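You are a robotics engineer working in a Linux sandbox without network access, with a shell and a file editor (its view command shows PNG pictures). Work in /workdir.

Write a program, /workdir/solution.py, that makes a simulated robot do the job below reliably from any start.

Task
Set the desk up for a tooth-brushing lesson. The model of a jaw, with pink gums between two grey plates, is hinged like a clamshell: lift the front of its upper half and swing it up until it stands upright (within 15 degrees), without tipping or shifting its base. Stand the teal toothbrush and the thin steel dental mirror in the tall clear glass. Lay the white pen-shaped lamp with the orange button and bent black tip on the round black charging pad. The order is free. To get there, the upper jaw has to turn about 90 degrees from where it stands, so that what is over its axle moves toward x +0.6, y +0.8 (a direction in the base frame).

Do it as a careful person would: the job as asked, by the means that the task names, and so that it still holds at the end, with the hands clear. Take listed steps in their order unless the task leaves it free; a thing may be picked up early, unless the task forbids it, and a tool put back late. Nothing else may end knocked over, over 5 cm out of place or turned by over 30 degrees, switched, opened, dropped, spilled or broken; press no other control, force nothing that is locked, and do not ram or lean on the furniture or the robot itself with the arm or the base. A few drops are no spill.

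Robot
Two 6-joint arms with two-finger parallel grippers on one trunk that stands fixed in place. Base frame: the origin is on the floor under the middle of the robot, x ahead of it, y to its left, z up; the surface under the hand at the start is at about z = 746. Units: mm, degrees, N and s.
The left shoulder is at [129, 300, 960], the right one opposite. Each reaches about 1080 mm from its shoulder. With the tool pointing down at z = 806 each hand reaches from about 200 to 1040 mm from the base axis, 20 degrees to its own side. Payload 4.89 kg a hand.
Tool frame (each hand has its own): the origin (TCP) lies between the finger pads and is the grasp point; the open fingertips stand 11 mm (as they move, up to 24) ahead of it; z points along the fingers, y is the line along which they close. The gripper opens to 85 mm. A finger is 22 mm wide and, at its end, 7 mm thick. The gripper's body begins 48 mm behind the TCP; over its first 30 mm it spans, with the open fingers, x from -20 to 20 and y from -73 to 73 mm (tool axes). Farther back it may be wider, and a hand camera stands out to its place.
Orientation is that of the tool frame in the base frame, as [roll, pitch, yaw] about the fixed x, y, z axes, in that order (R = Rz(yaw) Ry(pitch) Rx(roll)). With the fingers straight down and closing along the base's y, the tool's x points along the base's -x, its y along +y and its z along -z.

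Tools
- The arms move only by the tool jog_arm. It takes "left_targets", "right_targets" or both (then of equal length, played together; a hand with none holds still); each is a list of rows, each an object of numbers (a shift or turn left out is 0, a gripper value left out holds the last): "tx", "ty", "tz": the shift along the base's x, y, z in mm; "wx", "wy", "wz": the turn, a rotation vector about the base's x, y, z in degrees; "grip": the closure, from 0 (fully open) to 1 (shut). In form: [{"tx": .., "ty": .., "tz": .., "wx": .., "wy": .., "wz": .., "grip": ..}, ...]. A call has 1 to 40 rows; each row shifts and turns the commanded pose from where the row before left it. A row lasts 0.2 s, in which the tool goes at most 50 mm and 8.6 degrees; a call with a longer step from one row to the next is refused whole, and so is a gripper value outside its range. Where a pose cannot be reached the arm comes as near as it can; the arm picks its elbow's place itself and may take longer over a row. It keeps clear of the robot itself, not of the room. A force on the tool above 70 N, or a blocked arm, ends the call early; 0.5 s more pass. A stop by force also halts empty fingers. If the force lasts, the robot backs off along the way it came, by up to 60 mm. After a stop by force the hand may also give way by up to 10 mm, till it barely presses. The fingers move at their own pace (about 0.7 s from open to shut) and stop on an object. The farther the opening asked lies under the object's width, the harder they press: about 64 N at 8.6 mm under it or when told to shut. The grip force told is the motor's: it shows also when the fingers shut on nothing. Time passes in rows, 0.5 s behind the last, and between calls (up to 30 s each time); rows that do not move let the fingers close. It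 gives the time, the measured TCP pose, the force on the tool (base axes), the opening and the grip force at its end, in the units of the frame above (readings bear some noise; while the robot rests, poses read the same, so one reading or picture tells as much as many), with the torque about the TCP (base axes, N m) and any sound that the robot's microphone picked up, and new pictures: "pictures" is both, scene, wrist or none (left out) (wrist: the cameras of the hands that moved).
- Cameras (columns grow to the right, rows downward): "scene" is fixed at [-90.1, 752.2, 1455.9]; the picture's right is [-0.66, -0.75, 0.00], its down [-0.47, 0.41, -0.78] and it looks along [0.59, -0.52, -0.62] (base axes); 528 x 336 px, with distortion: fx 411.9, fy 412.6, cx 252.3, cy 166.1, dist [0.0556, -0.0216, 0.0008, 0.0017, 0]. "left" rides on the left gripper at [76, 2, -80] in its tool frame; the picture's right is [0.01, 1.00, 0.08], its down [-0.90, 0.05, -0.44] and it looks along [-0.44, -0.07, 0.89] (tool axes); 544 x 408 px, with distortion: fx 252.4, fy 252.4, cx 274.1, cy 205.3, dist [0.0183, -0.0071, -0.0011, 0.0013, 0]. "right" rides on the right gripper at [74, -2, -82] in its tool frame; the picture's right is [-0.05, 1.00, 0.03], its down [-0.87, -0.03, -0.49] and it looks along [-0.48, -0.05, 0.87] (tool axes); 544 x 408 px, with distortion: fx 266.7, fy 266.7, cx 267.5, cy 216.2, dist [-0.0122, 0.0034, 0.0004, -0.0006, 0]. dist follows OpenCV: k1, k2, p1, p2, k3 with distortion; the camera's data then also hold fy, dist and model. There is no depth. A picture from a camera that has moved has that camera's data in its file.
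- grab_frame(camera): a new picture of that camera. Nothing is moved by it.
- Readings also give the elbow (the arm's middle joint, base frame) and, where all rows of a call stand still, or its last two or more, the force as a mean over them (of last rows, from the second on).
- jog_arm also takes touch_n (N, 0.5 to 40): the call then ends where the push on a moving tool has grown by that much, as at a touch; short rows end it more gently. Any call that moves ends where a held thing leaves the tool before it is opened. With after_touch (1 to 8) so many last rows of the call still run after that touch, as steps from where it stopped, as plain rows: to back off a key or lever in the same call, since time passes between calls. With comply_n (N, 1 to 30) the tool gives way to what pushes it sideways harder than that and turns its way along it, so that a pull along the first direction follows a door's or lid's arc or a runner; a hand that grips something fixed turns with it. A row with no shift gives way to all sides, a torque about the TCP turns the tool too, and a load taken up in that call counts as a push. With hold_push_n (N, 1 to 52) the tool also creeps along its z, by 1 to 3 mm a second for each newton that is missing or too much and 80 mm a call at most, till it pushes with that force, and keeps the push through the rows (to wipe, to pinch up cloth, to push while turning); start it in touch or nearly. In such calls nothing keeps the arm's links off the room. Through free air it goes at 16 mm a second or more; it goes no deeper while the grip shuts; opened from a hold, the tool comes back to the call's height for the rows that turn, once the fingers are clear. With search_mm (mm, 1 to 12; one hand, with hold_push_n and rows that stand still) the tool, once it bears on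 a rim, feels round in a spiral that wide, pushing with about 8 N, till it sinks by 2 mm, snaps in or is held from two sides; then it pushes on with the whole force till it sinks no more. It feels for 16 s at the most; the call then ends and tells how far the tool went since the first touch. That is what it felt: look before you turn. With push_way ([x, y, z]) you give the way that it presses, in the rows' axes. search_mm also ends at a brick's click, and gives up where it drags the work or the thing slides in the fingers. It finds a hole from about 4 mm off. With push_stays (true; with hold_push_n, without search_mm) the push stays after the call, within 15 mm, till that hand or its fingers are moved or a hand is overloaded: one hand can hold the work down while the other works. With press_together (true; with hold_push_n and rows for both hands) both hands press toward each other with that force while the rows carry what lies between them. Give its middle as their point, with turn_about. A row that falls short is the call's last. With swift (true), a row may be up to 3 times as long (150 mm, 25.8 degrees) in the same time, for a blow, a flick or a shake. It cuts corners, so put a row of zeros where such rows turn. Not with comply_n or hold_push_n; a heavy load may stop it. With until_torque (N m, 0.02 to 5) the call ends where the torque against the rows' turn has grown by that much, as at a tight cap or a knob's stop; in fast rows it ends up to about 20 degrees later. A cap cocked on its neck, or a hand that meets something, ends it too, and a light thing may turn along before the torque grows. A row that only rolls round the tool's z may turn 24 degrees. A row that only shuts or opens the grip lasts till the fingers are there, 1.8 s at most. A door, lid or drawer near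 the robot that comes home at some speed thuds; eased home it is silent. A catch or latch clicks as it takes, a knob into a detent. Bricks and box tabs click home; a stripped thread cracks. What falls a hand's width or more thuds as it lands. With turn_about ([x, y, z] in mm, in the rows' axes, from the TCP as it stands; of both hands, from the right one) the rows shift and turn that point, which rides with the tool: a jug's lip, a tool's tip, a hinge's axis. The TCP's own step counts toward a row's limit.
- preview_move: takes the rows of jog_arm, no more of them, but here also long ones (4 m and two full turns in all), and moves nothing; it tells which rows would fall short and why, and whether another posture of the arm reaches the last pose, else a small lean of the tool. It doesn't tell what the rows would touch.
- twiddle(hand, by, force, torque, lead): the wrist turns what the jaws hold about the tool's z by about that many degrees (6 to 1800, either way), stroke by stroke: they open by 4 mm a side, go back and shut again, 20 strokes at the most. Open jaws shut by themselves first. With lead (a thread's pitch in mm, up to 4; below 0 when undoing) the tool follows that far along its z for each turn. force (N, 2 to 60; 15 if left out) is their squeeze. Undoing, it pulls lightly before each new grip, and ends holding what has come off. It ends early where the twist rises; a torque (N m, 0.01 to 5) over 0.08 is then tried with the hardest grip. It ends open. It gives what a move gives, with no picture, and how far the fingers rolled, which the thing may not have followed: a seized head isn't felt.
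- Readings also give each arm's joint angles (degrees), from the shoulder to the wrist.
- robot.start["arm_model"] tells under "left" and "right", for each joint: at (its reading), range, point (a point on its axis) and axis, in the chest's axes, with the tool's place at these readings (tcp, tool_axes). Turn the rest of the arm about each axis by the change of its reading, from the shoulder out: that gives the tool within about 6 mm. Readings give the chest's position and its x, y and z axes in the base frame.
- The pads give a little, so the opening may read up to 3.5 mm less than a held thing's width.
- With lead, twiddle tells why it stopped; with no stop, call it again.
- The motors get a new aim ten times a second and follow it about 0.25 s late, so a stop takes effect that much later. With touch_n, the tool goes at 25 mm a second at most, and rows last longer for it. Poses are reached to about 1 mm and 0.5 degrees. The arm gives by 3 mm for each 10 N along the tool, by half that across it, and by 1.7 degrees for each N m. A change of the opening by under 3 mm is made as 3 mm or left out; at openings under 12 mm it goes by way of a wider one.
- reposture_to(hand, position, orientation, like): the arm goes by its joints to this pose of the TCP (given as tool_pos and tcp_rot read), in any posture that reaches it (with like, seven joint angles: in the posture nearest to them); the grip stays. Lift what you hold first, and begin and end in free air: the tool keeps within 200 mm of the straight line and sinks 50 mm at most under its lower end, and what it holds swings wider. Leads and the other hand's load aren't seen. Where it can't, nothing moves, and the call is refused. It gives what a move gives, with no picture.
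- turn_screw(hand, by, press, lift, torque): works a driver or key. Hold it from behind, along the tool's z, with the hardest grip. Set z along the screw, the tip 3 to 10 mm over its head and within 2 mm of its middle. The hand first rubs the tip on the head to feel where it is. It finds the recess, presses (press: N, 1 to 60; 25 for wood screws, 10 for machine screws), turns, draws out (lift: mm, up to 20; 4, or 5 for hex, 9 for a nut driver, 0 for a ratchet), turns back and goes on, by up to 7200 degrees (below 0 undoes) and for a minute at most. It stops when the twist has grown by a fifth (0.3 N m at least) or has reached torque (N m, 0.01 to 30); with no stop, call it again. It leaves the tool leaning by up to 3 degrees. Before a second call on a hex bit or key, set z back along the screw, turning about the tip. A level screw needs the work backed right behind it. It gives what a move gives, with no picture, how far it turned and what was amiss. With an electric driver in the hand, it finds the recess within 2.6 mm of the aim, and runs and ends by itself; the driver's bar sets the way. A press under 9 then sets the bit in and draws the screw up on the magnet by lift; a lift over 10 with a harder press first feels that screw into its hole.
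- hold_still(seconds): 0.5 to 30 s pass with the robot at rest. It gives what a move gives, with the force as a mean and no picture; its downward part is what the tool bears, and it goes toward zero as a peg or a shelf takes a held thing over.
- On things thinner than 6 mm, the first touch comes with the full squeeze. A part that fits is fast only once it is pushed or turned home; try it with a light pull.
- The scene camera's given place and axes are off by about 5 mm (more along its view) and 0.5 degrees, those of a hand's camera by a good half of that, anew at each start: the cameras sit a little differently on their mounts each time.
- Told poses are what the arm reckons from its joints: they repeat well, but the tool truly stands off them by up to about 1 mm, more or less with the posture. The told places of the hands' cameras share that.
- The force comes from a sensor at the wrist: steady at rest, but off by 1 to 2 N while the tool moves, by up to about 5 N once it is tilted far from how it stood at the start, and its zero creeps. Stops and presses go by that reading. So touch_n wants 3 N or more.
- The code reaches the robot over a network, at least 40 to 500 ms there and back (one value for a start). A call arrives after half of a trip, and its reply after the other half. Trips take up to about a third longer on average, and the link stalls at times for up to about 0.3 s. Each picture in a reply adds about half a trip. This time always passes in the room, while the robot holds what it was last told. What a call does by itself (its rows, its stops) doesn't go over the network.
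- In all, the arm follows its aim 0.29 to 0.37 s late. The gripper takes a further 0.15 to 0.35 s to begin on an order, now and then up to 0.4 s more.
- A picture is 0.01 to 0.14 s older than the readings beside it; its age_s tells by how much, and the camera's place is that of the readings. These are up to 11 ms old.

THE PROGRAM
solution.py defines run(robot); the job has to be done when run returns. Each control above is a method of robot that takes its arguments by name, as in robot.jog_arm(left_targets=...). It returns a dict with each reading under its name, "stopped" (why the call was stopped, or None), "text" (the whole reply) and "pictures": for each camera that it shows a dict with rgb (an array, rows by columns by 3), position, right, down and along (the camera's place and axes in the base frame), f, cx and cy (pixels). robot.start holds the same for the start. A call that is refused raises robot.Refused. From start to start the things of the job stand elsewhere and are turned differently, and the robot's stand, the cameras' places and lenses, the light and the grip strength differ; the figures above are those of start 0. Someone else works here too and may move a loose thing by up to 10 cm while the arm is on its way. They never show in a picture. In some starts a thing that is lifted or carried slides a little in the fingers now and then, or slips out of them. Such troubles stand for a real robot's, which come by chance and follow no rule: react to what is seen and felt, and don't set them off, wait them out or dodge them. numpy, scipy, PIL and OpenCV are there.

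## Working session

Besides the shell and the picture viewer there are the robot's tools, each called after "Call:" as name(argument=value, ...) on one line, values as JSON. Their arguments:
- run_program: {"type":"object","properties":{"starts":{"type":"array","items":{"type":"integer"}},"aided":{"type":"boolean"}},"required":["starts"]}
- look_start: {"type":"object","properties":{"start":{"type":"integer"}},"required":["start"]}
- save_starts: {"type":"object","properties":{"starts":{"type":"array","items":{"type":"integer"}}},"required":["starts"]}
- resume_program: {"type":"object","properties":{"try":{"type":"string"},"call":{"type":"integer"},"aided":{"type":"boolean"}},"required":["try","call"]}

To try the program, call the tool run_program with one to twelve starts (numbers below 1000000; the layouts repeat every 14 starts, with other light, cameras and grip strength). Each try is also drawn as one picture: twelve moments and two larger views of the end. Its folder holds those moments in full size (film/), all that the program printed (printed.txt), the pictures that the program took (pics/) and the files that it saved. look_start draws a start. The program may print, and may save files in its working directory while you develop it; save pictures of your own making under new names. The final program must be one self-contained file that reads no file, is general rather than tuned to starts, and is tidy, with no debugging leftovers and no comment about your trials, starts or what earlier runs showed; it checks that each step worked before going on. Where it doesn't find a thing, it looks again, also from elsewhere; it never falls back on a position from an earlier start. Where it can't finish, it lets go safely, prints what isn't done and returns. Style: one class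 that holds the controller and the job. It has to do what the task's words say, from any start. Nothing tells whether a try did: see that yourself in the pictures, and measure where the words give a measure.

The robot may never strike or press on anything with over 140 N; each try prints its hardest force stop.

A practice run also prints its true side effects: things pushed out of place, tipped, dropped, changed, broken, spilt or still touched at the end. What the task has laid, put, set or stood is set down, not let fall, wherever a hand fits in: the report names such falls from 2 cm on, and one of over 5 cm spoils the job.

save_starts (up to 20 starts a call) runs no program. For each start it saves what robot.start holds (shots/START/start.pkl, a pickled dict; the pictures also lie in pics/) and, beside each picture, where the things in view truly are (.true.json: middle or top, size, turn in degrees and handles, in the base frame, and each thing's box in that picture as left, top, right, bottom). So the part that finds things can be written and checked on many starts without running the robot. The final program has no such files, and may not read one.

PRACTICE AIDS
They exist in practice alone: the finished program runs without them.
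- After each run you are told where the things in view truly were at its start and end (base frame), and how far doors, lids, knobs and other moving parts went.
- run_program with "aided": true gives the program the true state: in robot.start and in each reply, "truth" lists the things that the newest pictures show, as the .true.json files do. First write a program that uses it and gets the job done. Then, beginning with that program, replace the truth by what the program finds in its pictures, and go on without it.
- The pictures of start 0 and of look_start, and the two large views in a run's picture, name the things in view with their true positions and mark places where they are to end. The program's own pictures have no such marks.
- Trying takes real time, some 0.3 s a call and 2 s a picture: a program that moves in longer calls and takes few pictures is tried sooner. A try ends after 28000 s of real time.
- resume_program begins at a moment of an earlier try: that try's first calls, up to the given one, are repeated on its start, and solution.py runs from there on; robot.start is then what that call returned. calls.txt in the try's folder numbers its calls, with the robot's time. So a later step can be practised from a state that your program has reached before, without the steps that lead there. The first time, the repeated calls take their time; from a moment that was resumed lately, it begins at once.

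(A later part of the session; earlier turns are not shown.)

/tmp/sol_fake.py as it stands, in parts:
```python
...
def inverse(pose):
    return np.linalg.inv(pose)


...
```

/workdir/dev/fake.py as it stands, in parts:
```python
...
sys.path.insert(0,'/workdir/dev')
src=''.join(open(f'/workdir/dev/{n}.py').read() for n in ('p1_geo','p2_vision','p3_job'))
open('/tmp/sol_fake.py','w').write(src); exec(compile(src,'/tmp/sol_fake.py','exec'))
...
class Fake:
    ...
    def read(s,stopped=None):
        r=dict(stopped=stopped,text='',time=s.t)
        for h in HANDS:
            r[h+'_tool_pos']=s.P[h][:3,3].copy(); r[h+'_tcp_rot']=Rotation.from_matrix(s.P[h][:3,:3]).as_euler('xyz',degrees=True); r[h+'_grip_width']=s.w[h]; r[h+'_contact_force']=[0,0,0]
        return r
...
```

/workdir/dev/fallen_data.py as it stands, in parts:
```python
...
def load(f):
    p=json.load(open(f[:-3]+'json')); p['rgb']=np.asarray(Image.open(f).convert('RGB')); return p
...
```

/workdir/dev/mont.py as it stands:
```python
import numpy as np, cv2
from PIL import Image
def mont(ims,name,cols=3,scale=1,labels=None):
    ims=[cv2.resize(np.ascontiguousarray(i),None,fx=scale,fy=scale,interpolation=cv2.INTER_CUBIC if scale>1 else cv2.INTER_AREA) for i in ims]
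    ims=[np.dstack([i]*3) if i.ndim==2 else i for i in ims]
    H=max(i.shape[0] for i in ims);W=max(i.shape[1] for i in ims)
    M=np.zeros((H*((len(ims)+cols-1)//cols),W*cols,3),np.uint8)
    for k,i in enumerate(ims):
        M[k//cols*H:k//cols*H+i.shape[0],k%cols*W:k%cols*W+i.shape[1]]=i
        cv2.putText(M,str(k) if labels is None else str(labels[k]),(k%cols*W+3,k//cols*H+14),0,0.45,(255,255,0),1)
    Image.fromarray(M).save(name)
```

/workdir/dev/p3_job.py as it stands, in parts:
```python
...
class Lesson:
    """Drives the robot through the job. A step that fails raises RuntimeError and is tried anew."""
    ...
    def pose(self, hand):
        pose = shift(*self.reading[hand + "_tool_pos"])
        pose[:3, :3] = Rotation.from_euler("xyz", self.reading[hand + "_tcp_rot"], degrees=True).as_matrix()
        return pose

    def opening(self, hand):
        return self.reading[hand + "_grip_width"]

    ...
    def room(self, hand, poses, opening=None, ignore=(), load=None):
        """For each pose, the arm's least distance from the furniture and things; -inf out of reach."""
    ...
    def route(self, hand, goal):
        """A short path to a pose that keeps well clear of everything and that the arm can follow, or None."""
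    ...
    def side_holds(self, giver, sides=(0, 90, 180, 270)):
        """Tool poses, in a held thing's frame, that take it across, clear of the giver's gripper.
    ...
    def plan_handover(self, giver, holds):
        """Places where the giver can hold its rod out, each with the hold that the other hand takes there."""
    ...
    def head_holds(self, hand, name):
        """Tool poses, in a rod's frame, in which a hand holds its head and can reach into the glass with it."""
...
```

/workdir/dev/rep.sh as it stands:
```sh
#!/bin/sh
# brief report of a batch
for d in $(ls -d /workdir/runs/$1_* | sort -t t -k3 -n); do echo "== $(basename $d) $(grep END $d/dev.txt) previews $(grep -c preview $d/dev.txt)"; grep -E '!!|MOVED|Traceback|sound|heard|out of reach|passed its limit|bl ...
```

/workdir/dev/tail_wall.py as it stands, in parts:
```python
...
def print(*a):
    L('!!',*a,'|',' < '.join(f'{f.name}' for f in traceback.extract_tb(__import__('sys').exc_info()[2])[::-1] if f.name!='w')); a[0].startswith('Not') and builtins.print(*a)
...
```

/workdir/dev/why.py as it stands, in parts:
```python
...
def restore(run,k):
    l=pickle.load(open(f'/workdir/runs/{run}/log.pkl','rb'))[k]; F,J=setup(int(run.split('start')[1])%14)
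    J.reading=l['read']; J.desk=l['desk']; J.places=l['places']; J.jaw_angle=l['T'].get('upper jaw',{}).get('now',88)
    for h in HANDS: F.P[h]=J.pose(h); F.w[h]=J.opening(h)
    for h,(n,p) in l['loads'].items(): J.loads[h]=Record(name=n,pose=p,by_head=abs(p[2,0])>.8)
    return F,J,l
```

```bash
cd /workdir && dev/rep.sh 030 200 22; tail -25 runs/030_start1/dev.txt | cut -c1-200
```

```text
== 030_start1 END t 1257.1 cpu 209 pics 178 previews 4
      1    !! DROP lamp False [-44.1 173.7  98.9]
      1 !! Setback: injected: the held thing left the tool | follow < approach < set_down < lay_lamp < attempt
      1    MOVED tall glass [568.0, 25.0, 815.0] 164.0 -> [574.0, 22.0, 815.0] 161.0 tilt 0 calls 34..52
      1    MOVED tall glass [574.0, 22.0, 815.0] 161.0 -> [584.0, -278.0, 815.0] -140.0 tilt 0 calls 58..73
      1    MOVED charging pad [508.0, -194.0, 750.0] -94.0 -> [476.0, -234.0, 750.0] -124.0 tilt 0 calls 58..73
      1    MOVED bath lid [491.0, -464.0, 940.0] -94.0 -> [492.0, -469.0, 940.0] -93.0 tilt 0 calls 19..73
      1    MOVED charging pad cord [822.0, -147.0, 774.0] None -> [784.0, -217.0, 779.0] None tilt None calls 58..73
      1 !! Setback: the lamp does not lie on the pad with its button up | lay_lamp < attempt
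      1 !! Setback: the fingers met something beside the lamp | pick < lay_lamp < attempt
      1    MOVED tall glass [584.0, -278.0, 815.0] -140.0 -> [653.0, -333.0, 774.0] -126.0 tilt 91 calls 113..129
      1    MOVED charging pad [476.0, -234.0, 750.0] -124.0 -> [479.0, -235.0, 750.0] -122.0 tilt 0 calls 113..129
      1    MOVED charging pad cord [784.0, -217.0, 779.0] None -> [788.0, -216.0, 778.0] None tilt None calls 113..129
      1    MOVED jaw model [495.0, 155.0, 769.0] -94.0 -> [490.0, 155.0, 769.0] -94.0 tilt 0 calls 143..154
      1    !! DROP mirror False [-31.  647.8  93.9]
      1 !! Setback: injected: the held thing left the tool | follow < approach < hand_over < stand < <lambda> < attempt
      1 !! Setback: the glass is no longer where it was | confirm < hover_over_glass < lower_into_glass < stand < <lambda> < attempt
      2 !! Setback: the glass is not to be seen | locate < stand < <lambda> < attempt
      1 !! Setback: there is no room or reach for the hand | approach < hover_over_glass < lower_into_glass < stand < <lambda> < attempt
      4 !! Setback: the glass is not to be seen | locate < stand < <lambda> < attempt
      3 !! Setback: there is no room or reach for the hand | approach < set_down < put_away < attempt
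      1 !! Not done: laying down what is still held | 
      9 !! Setback: there is no room or reach for the hand | approach < pick < stand < <lambda> < attempt
== 030_start7 END t 963.3 cpu 194 pics 89 previews 0
      1    MOVED curing light [577.0, 86.0, 754.0] -87.0 -> [603.0, 149.0, 754.0] -88.0 tilt 0 calls 33..36
      1 !! Setback: the lamp is no longer where it was | confirm < pick < lay_lamp < attempt
      1    !! DROP lamp False [ 83.5 289.7  95.4]
      1 !! Setback: injected: the held thing left the tool | follow < approach < set_down < lay_lamp < attempt
      1    MOVED tall glass [660.0, 13.0, 813.0] -130.0 -> [663.0, 10.0, 813.0] -128.0 tilt 0 calls 51..67
      1    MOVED jaw model [478.0, 180.0, 768.0] -109.0 -> [475.0, 181.0, 768.0] -109.0 tilt 0 calls 102..113
      1    !! DROP mirror False [-29.8 637.  105.9]
      1 !! Setback: injected: the held thing left the tool | follow < approach < hand_over < stand < <lambda> < attempt
      8 !! Setback: there is no room or reach for the hand | approach < hand_over < stand < <lambda> < attempt
      1    [224] t=525.0 left ask=nan w=0.0 gf=52.3 pos=[495.0, 356.3, 880.3] F=[2.4, -0.4, -2.5] stopped in row 9 (left hand): the held thing left the tool; the commanded pose is now the measured one 
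      1 !! Setback: stopped in row 9 (left hand): the held thing left the tool; the commanded pose is now the measured one | follow < approach < hand_over < stand < <lambda> < attempt
      1    [265] t=614.0 right ask=nan w=47.1 gf=0.1 pos=[618.1, 129.2, 1041.6] F=[-1.3, 0.6, -0.7]  ['heard: thud']
      1    !! DROP toothbrush True [113.7 288.9 298.8]
      1 !! Setback: injected: the held thing left the tool | follow < approach < hover_over_glass < lower_into_glass < stand < <lambda> < attempt
== 030_start10 END t 590.9 cpu 112 pics 60 previews 0
      1    MOVED curing light [453.0, -21.0, 753.0] -134.0 -> [490.0, 27.0, 753.0] -134.0 tilt 0 calls 33..36
      1 !! Setback: the lamp is no longer where it was | confirm < pick < lay_lamp < attempt
      1    !! DROP lamp False [ 44.5 227.8  97.5]
      1 !! Setback: injected: the held thing left the tool | follow < approach < set_down < lay_lamp < attempt
      1    !! DROP mirror False [ 13.  615.2  92.2]
      1 !! Setback: injected: the held thing left the tool | follow < approach < hand_over < stand < <lambda> < attempt
      1    !! DROP toothbrush False [-33.4 514.7 128.3]
      1 !! Setback: injected: the held thing left the tool | follow < approach < hand_over < stand < <lambda> < attempt
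== 030_start13 END t 620.1 cpu 108 pics 60 previews 0
      1    !! DROP lamp False [-74.4 186.6 100.3]
      1 !! Setback: injected: the held thing left the tool | follow < approach < set_down < lay_lamp < attempt
      1    !! DROP mirror True [ 54.8 440.3 221. ]
      1 !! Setback: injected: the held thing left the tool | follow < approach < hover_over_glass < lower_into_glass < stand < <lambda> < attempt
      1    !! DROP toothbrush False [-77.3 484.7  88.7]
      1 !! Setback: injected: the held thing left the tool | follow < approach < hand_over < stand < <lambda> < attempt
      1    MOVED mouth mirror [568.0, 33.0, 839.0] -68.0 -> [564.0, 30.0, 839.0] -59.0 tilt 74 calls 261..267
== 030_start46 END t 657.5 cpu 105 pics 63 previews 0
      1    !! DROP lamp False [-49.4 158.8  98.9]
      1 !! Setback: injected: the held thing left the tool | follow < approach < set_down < lay_lamp < attempt
      1    !! DROP mirror False [-26.1 624.3  55.5]
      1 !! Setback: injected: the held thing left the tool | follow < pick < stand < <lambda> < attempt
      1    MOVED instrument tray [1096.0, -218.0, 761.0] 118.0 -> [1097.0, -221.0, 761.0] 119.0 tilt 0 calls 109..184
      1    [230] t=489.9 right ask=nan w=46.8 gf=0.2 pos=[774.8, -467.6, 1077.6] F=[1.5, -1.7, 1.7]  ['heard: thud']
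      1    !! DROP toothbrush True [-62.  275.8 322.4]
      1 !! Setback: injected: the held thing left the tool | follow < approach < hover_over_glass < lower_into_glass < stand < <lambda> < attempt
== 030_start74 END t 711.2 cpu 117 pics 71 previews 0
      1    !! DROP lamp False [-50.5 160.8  99. ]
      1 !! Setback: injected: the held thing left the tool | follow < approach < set_down < lay_lamp < attempt
      1    MOVED jaw model [842.0, -445.0, 779.0] -176.0 -> [842.0, -448.0, 779.0] -176.0 tilt 0 calls 66..77
      1 !! Setback: the fingers missed the mirror | pick < stand < <lambda> < attempt
      1    MOVED mouth mirror [1096.0, -252.0, 762.0] 38.0 -> [1107.0, -224.0, 762.0] 38.0 tilt 0 calls 89..100
      1    !! DROP mirror False [-50.6 590.2  86.4]
      1 !! Setback: injected: the held thing left the tool | follow < approach < hand_over < stand < <lambda> < attempt
      1    !! DROP toothbrush False [-68.3 478.1  51. ]
      1 !! Setback: injected: the held thing left the tool | follow < pick < stand < <lambda> < attempt
      1    [275] t=548.0 right ask=nan w=0.0 gf=33.2 pos=[858.1, -644.7, 1111.7] F=[-0.8, -0.3, -0.5] stopped in row 6 (right hand): the held thing left the tool; the commanded pose is now the measured one ['
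      1 !! Setback: stopped in row 6 (right hand): the held thing left the tool; the commanded pose is now the measured one | follow < approach < hover_over_glass < lower_into_glass < stand < <lambda> < attem
    steps = [(words, step) for words, step in steps if not self.carry_out(step, tries)]
                                                           ~~~~~~~~~~~~~~^^^^^^^^^^^^^
  File "solution.py", line 1468, in carry_out
    done = self.attempt(step, tries)
  File "solution.py", line 1443, in attempt
    step()
    ~~~~^^
  File "solution.py", line 1495, in <lambda>
    ("standing the mirror in the glass", lambda: self.stand("mirror")),
                                                 ~~~~~~~~~~^^^^^^^^^^
  File "solution.py", line 1418, in stand
    if not self.head_holds(OTHER[hand], name):
           ~~~~~~~~~~~~~~~^^^^^^^^^^^^^^^^^^^
  File "solution.py", line 1323, in head_holds
    if self.plan_insertion(hand, Record(name=name, pose=inverse(shift(25) @ hold)))]
       ~~~~~~~~~~~~~~~~~~~^^^^^^^^^^^^^^^^^^^^^^^^^^^^^^^^^^^^^^^^^^^^^^^^^^^^^^^^^
  File "solution.py", line 1341, in plan_insertion
    to_other, options = unit(self.from_glass(self.arms[OTHER[hand]].base)), []
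                             ~~~~~~~~~~~~~~~^^^^^^^^^^^^^^^^^^^^^^^^^^^^^
  File "solution.py", line 1352, in from_glass
    return (point - self.places["glass"][:3, 3]) * (1, 1, 0)
                    ~~~~~~~~~~~^^^^^^^^^
KeyError: 'glass'

END t 1257.1 cpu 209 pics 178
```

View /workdir/runs/030_start1/film.png

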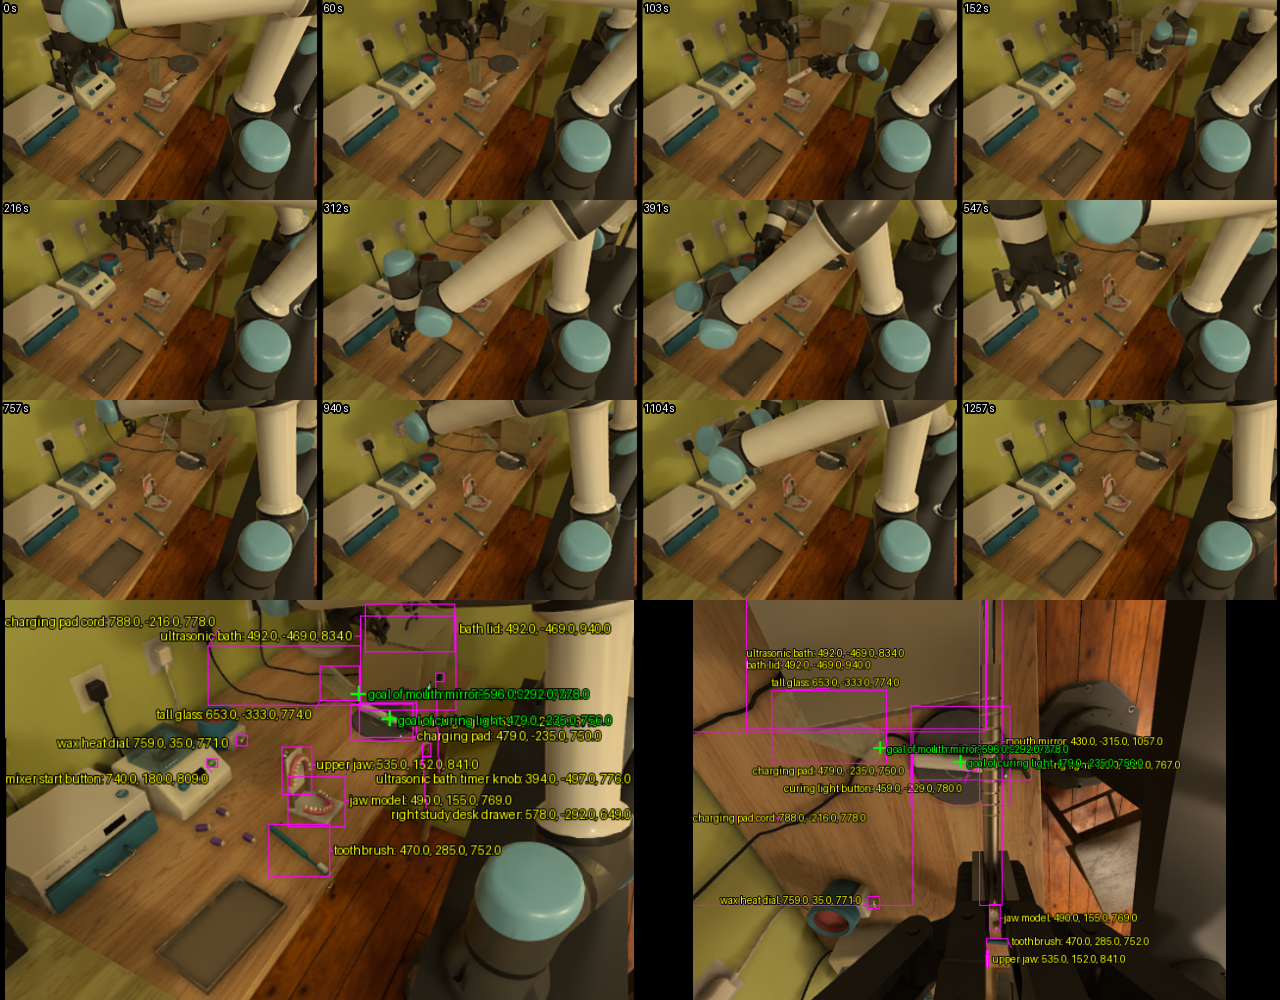

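```bash
cd /workdir && sed -n '1,45p' runs/030_start1/dev.txt | cut -c1-200; sed -n '34,76p' runs/030_start1/calls.txt | cut -c1-130; ls runs/030_start1 runs/030_start1/film
```

```text
[25] t=29.6 p8 survey 
    pad [-1.9  1.7  0.7 -0.1] 
    tray [  -2.4    0.4   -2.1 -179.9] 
    glass [-0.7 -0.7  1.   0. ] 
    jaw [-0.4 -0.1  0.9 -0.3] 
    lamp [ 0.1 -0.6  1.7  0.1] 
    toothbrush [-0.6  0.4  1.1 -0.3] 
    mirror [-1.5  1.1  4.3 -0.9] [('pad', 1.79), ('desk', 1.17), ('tray', 1.44), ('glass', 1.74), ('jaw', 1.75), ('lamp', 1.44), ('toothbrush', 1.83), ('mirror', 1.14)] 4 1918
[31] t=70.2 p10 inspect lamp True [('lamp', 1.87), ('tray', 0.92)] [ 0.3 -0.3  1.1  0. ]
[34] t=82.7 p11 confirm lamp [('lamp', 1.87)] [ 0.   0.   3.4 -0.1]
   [35] t=84.6 right ask=42 w=42.1 gf=0.1 pos=[483.2, -19.8, 814.6] F=[0.0, -0.7, -0.5]  
   [39] t=92.0 right ask=nan w=42.1 gf=0.7 pos=[482.9, -18.2, 766.6] F=[-0.7, -0.6, 0.9] stopped in row 10 (right hand): the force on the tool changed by as much as was asked; the commanded pose now l
   [40] t=93.8 right ask=0 w=24.2 gf=90.7 pos=[483.1, -17.4, 768.4] F=[-0.1, -1.0, 2.2]  
[41] t=95.7 p11 pick ended right cpu 44
   [45] t=103.3 right ask=0 w=8.6 gf=46.9 pos=[474.8, -15.7, 844.1] F=[-1.6, -1.0, 2.5]  
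   !! DROP lamp False [-44.1 173.7  98.9]
[45] t=103.3 p11 lay_lamp ended None cpu 44
!! Setback: injected: the held thing left the tool | follow < approach < set_down < lay_lamp < attempt
   [46] t=104.8 right ask=21 w=19.9 gf=0.1 pos=[474.8, -15.8, 843.9] F=[-2.3, -0.8, 1.8]  
   MOVED tall glass [568.0, 25.0, 815.0] 164.0 -> [574.0, 22.0, 815.0] 161.0 tilt 0 calls 34..52
[55] t=121.6 p13 inspect lamp True [('lamp', 1.65), ('tray', 0.89)] [-0.6  0.7  1.4 -0.4]
[58] t=131.2 p14 confirm lamp [('lamp', 1.33)] [ 4.7 -0.   3.3 -0.2]
   [59] t=133.1 right ask=42 w=42.5 gf=0.1 pos=[504.6, -14.6, 819.9] F=[-0.4, -1.6, 0.0]  
   [62] t=140.0 right ask=nan w=42.5 gf=0.0 pos=[502.5, -19.4, 769.1] F=[-0.1, -1.5, -0.1] stopped in row 12 (right hand): the force on the tool changed by as much as was asked; the commanded pose now
   [63] t=141.9 right ask=0 w=24.2 gf=90.3 pos=[501.9, -19.3, 770.6] F=[-1.1, -1.3, 4.6]  
[64] t=143.8 p14 pick ended right cpu 49
   [67] t=151.6 right ask=nan w=24.2 gf=90.5 pos=[477.0, -159.1, 788.6] F=[-1.8, -0.7, -0.3] stopped in row 12 (right hand): the force on the tool changed by as much as was asked; the commanded pose n
   [68] t=153.1 right ask=40 w=41.0 gf=0.1 pos=[476.9, -159.1, 788.7] F=[-2.2, -0.8, 0.8]  
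   MOVED tall glass [574.0, 22.0, 815.0] 161.0 -> [584.0, -278.0, 815.0] -140.0 tilt 0 calls 58..73
   MOVED charging pad [508.0, -194.0, 750.0] -94.0 -> [476.0, -234.0, 750.0] -124.0 tilt 0 calls 58..73
   MOVED bath lid [491.0, -464.0, 940.0] -94.0 -> [492.0, -469.0, 940.0] -93.0 tilt 0 calls 19..73
   MOVED charging pad cord [822.0, -147.0, 774.0] None -> [784.0, -217.0, 779.0] None tilt None calls 58..73
[76] t=163.4 p16 inspect lamp True [('lamp', 1.84), ('tray', 0.82)] [ 0.7  1.2 -1.2  0.2]
[88] t=183.7 p20 inspect pad True [('pad', 1.29)] [ 0.1 -1.1  1.  29.9]
[88] t=183.7 p20 lay_lamp ended None cpu 54
!! Setback: the lamp does not lie on the pad with its button up | lay_lamp < attempt
[94] t=189.3 p22 inspect lamp True [('lamp', 1.84), ('tray', 0.87)] [ 1.   1.5 -0.2  0.2]
[97] t=200.2 p23 confirm lamp [('lamp', 1.88)] [-0.1  0.6  2.5  0.2]
   [98] t=202.1 right ask=42 w=42.5 gf=0.1 pos=[520.6, -206.3, 828.6] F=[0.2, -0.3, -0.3]  
   [101] t=205.8 right ask=nan w=42.5 gf=0.1 pos=[521.6, -205.8, 813.1] F=[0.0, -0.7, 0.6] stopped in row 3 (right hand): the force on the tool changed by as much as was asked; the commanded pose now 
   [102] t=206.9 right ask=42 w=42.5 gf=0.1 pos=[521.7, -205.7, 813.9] F=[-0.8, 0.4, 3.7]  
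[104] t=209.9 p23 pick ended None cpu 59
[104] t=209.9 p23 lay_lamp ended None cpu 59
!! Setback: the fingers met something beside the lamp | pick < lay_lamp < attempt
[110] t=216.0 p25 inspect lamp True [('lamp', 1.83), ('tray', 0.86)] [ 0.7  1.  -0.8  0.2]
34 82.8 s grab_frame
35 84.6 s jog_arm
36 85.8 s jog_arm
37 86.9 s jog_arm
38 89.4 s jog_arm
39 92.0 s jog_arm
40 93.8 s jog_arm
41 95.7 s jog_arm
42 95.9 s preview_move
43 96.1 s preview_move
44 100.0 s jog_arm
45 103.3 s jog_arm
46 104.8 s jog_arm
47 106.8 s jog_arm
48 108.7 s jog_arm
49 109.1 s preview_move
50 117.8 s jog_arm
51 119.1 s jog_arm
52 119.2 s grab_frame
53 119.6 s preview_move
54 121.6 s jog_arm
55 121.7 s grab_frame
56 125.5 s preview_move
57 131.2 s jog_arm
58 131.3 s grab_frame
59 133.1 s jog_arm
60 134.4 s jog_arm
61 137.0 s jog_arm
62 140.0 s jog_arm
63 141.9 s jog_arm
64 143.8 s jog_arm
65 144.0 s preview_move
66 148.6 s jog_arm
67 151.6 s jog_arm
68 153.1 s jog_arm
69 155.6 s jog_arm
70 157.2 s jog_arm
71 157.6 s preview_move
72 161.1 s jog_arm
73 161.2 s grab_frame
74 161.5 s preview_move
75 163.4 s jog_arm
76 163.5 s grab_frame
runs/030_start1:
calls.txt
dev.txt
film
film.png
log.pkl
pics
printed.txt
solution.py

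runs/030_start1/film:
00_0s.png
01_60s.png
02_103s.png
03_152s.png
04_216s.png
05_312s.png
06_391s.png
07_547s.png
08_757s.png
09_940s.png
10_1104s.png
11_1257s.png
```

```bash
cd /workdir && cat dev/sheet.py; python dev/sheet.py dev/a.png 030_start1:12,13,14,15
```

```text
import sys,glob,numpy as np
from PIL import Image
sys.path.insert(0,'/workdir/dev')
from mont import mont
ims=[];lab=[]
for a in sys.argv[2:]:
    r,ns=a.split(':')
    for n in ns.split(','):
        f=glob.glob(f'/workdir/runs/{r}/pics/{int(n):03d}_*.png')[0]; ims.append(np.asarray(Image.open(f).convert('RGB'))); lab.append(r+' '+f.split('/')[-1])
mont(ims,sys.argv[1],3,1,lab)Traceback (most recent call last):
  File "/workdir/dev/sheet.py", line 9, in <module>
    f=glob.glob(f'/workdir/runs/{r}/pics/{int(n):03d}_*.png')[0]; ims.append(np.asarray(Image.open(f).convert('RGB'))); lab.append(r+' '+f.split('/')[-1])
      ~~~~~~~~~~~~~~~~~~~~~~~~~~~~~~~~~~~~~~~~~~~~~~~~~~~~~~~^^^
IndexError: list index out of range
```

View /workdir/dev/a.png

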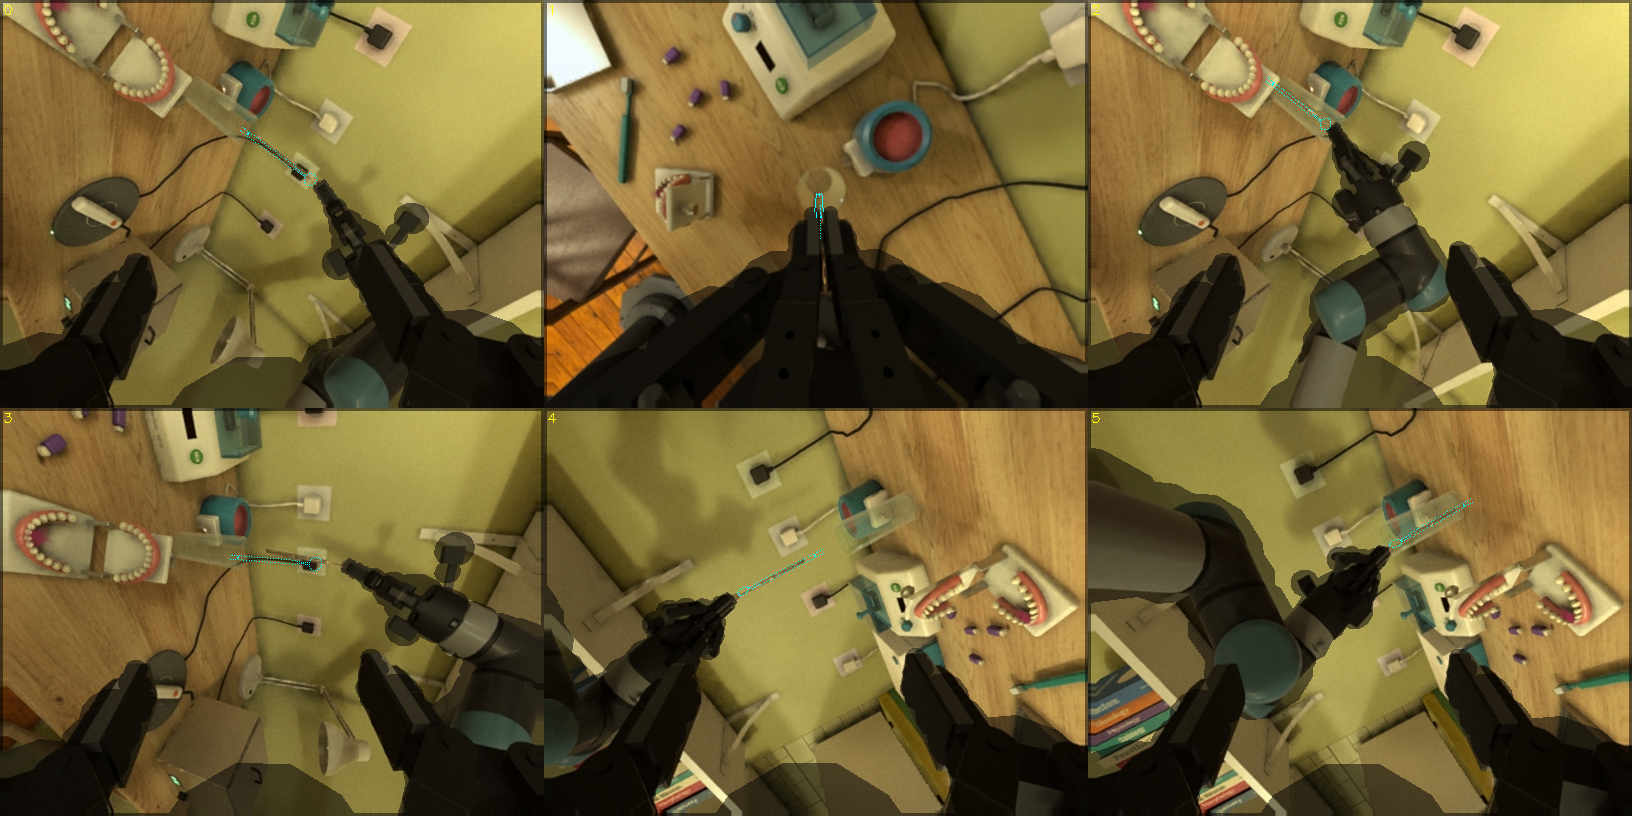

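```bash
cd /workdir && cat > dev/logsheet.py <<'E'
import sys,pickle,numpy as np
sys.path.insert(0,'/workdir/dev')
from mont import mont
log=pickle.load(open(f'/workdir/runs/{sys.argv[2]}/log.pkl','rb'))
ns=list(map(int,sys.argv[3].split(',')))
mont([np.asarray(log[n]['pic']['rgb'],np.uint8) for n in ns],sys.argv[1],2,1,[f"{n} {log[n]['tag'][-30:]}" for n in ns])
E
python dev/logsheet.py dev/s30.png 030_start1 12,13,14,15
```

```text
(no output)
```

View /workdir/dev/s30.png

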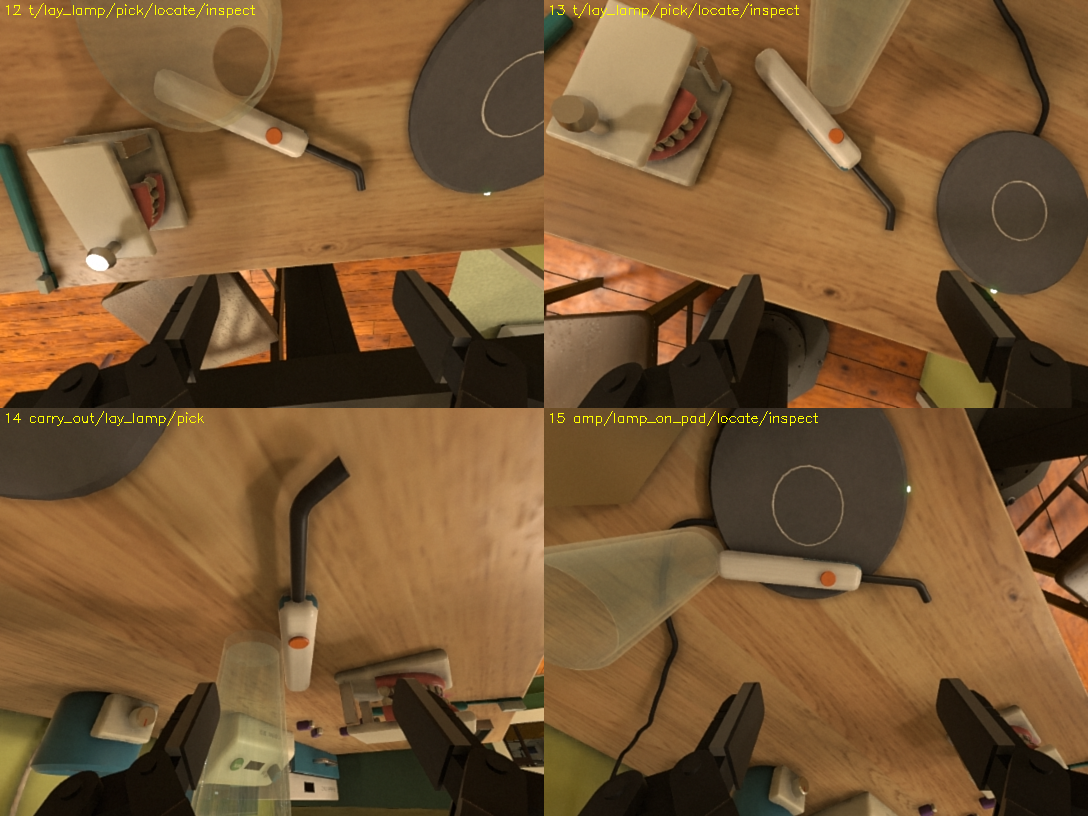

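```bash
cd /workdir && sed -n '/DROP mirror/,/left the tool; the/p' runs/030_start7/dev.txt | cut -c1-210 | grep -v "ended None" | head -50; grep -h "MOVED tall glass\|MOVED jaw model" runs/0*/dev.txt | python -c "
import sys,re,numpy as np
for l in sys.stdin:
    a,b=[np.array(eval(x)) for x in re.findall(r'\[[^\]]*\]',l)[:2]]
    if np.linalg.norm(a-b)>25: print(l.strip()[:140])"
```

```text
   !! DROP mirror False [-29.8 637.  105.9]
!! Setback: injected: the held thing left the tool | follow < approach < hand_over < stand < <lambda> < attempt
   [135] t=301.7 left ask=12 w=12.0 gf=0.1 pos=[490.4, 483.4, 848.7] F=[1.4, 0.1, -1.3]  
[143] t=314.1 p31 inspect mirror True [('mirror', 1.07), ('loose mirror', 1.51), ('tray', 1.79)] [-0.3 -0.1  5.1 -0.5]
[146] t=324.8 p32 confirm mirror [('loose mirror', 1.31)] [-0.6 -0.1  7.4 -1.2]
   [147] t=327.5 left ask=14 w=13.7 gf=0.0 pos=[464.9, 437.5, 814.0] F=[-0.1, 0.5, 0.1]  
   [150] t=334.1 left ask=nan w=13.7 gf=0.0 pos=[465.1, 438.3, 769.5] F=[0.5, 0.3, 0.7] stopped in row 7 (left hand): the force on the tool changed by as much as was asked; the commanded pose now lies on the ro
   [151] t=336.1 left ask=0 w=6.8 gf=65.9 pos=[465.1, 438.3, 769.6] F=[0.1, 0.4, 0.3]  
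[152] t=338.2 p32 pick ended left cpu 89
!! Setback: there is no room or reach for the hand | approach < hand_over < stand < <lambda> < attempt
[158] t=357.2 p34 inspect glass True [('glass', 2.28)] [ 0.1 -0.8  0.4  0. ]
!! Setback: there is no room or reach for the hand | approach < hand_over < stand < <lambda> < attempt
[164] t=372.8 p36 inspect glass True [('glass', 2.26)] [ 0.3 -0.7  0.3  0. ]
!! Setback: there is no room or reach for the hand | approach < hand_over < stand < <lambda> < attempt
[170] t=388.1 p38 inspect glass True [('glass', 2.27)] [ 0.  -0.5  0.4  0. ]
!! Setback: there is no room or reach for the hand | approach < hand_over < stand < <lambda> < attempt
[176] t=403.8 p40 inspect glass True [('glass', 2.27)] [ 0.  -0.7  0.3  0. ]
!! Setback: there is no room or reach for the hand | approach < hand_over < stand < <lambda> < attempt
[182] t=419.5 p42 inspect glass True [('glass', 2.24)] [ 0.  -0.9  0.3  0. ]
!! Setback: there is no room or reach for the hand | approach < hand_over < stand < <lambda> < attempt
[188] t=435.6 p44 inspect glass True [('glass', 2.27)] [ 0.  -0.7  0.4  0. ]
!! Setback: there is no room or reach for the hand | approach < hand_over < stand < <lambda> < attempt
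[194] t=450.3 p46 inspect glass True [('glass', 2.42)] [ 0.2 -0.6  0.4  0. ]
!! Setback: there is no room or reach for the hand | approach < hand_over < stand < <lambda> < attempt
   [200] t=473.0 left ask=nan w=6.8 gf=66.4 pos=[507.9, 18.0, 769.9] F=[0.2, 0.2, 0.6] stopped in row 6 (left hand): the force on the tool changed by as much as was asked; the commanded pose now lies on the row
   [201] t=474.7 left ask=23 w=22.8 gf=0.0 pos=[507.9, 18.0, 769.9] F=[0.2, 0.2, 0.5]  
[213] t=499.7 p48 inspect toothbrush True [('toothbrush', 1.89), ('tray', 0.89)] [-0.3  0.1  0.4 -0.6]
[216] t=506.9 p49 confirm toothbrush [('toothbrush', 1.84)] [ 1.1  0.5 -0.2 -0.6]
   [217] t=509.9 left ask=28 w=27.9 gf=0.1 pos=[383.9, 284.4, 812.2] F=[0.2, 0.3, 0.4]  
   [220] t=516.5 left ask=nan w=27.9 gf=0.1 pos=[384.3, 283.4, 767.2] F=[-0.1, 0.2, 0.6] stopped in row 7 (left hand): the force on the tool changed by as much as was asked; the commanded pose now lies on the r
   [221] t=518.4 left ask=0 w=12.0 gf=67.1 pos=[384.5, 283.4, 767.7] F=[1.3, 0.1, 2.3]  
[222] t=520.5 p49 pick ended left cpu 155
   [224] t=525.0 left ask=nan w=0.0 gf=52.3 pos=[495.0, 356.3, 880.3] F=[2.4, -0.4, -2.5] stopped in row 9 (left hand): the held thing left the tool; the commanded pose is now the measured one 
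MOVED tall glass [574.0, 22.0, 815.0] 161.0 -> [584.0, -278.0, 815.0] -140.0 tilt 0 calls 58..73
MOVED tall glass [584.0, -278.0, 815.0] -140.0 -> [653.0, -333.0, 774.0] -126.0 tilt 91 calls 113..129
```

```bash
cd /workdir/dev && cat > state.py <<'E'
import pickle,sys
src=''.join(open(f'/workdir/dev/{n}.py').read() for n in ('p1_geo','p2_vision','p3_job'))
open('/tmp/sol_state.py','w').write(src); exec(compile(src,'/tmp/sol_state.py','exec'))
np.set_printoptions(suppress=True,precision=1,linewidth=200)
class R:
    class Refused(Exception): pass
    def preview_move(s,**k): return dict(text='ok')
def state(run,n,lay):
    e=pickle.load(open(f'/workdir/runs/{run}/log.pkl','rb'))[n]
    r=R(); r.start=pickle.load(open(f'/workdir/shots/{lay}/start.pkl','rb')); j=Lesson(r)
    j.reading=dict(e['read']); j.places=e['places']; j.desk=e['desk']
    for h,(nm,p) in e['loads'].items(): j.loads[h]=Record(name=nm,pose=p,as_taken=p,by_head=False)
    return j,e
def put(j,h,P,w=None):
    j.reading[h+'_tool_pos']=P[:3,3]; j.reading[h+'_tcp_rot']=Rotation.from_matrix(P[:3,:3]).as_euler('xyz',degrees=True)
    if w is not None: j.reading[h+'_grip_width']=w
E
cat > t40.py <<'E'
exec(open('/workdir/dev/state.py').read())
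j,e=state('030_start7',33,7); j.jaw_angle=92
print(j.loads['left'].pose, inverse(j.loads['left'].pose)[:3,3])
H=j.head_holds('right','mirror'); print(len(H))
P=j.plan_handover('left',H); print(len(P))
print(j.room('left',j.pose('left')[None]))
for p in P[:4]: print(j.route('left',p.poses[0]) is not None)
S=j.side_holds('left'); print(len(S),len(j.plan_handover('left',S)))
E
python t40.py
```

```text
[[  1.   -0.   -0.2 -82.9]
 [ -0.   -1.   -0.    0. ]
 [ -0.2   0.   -1.   37.7]
 [  0.    0.    0.    1. ]] [88.9 -0.6 19.7]
2
0
[36.3]
6 47
```

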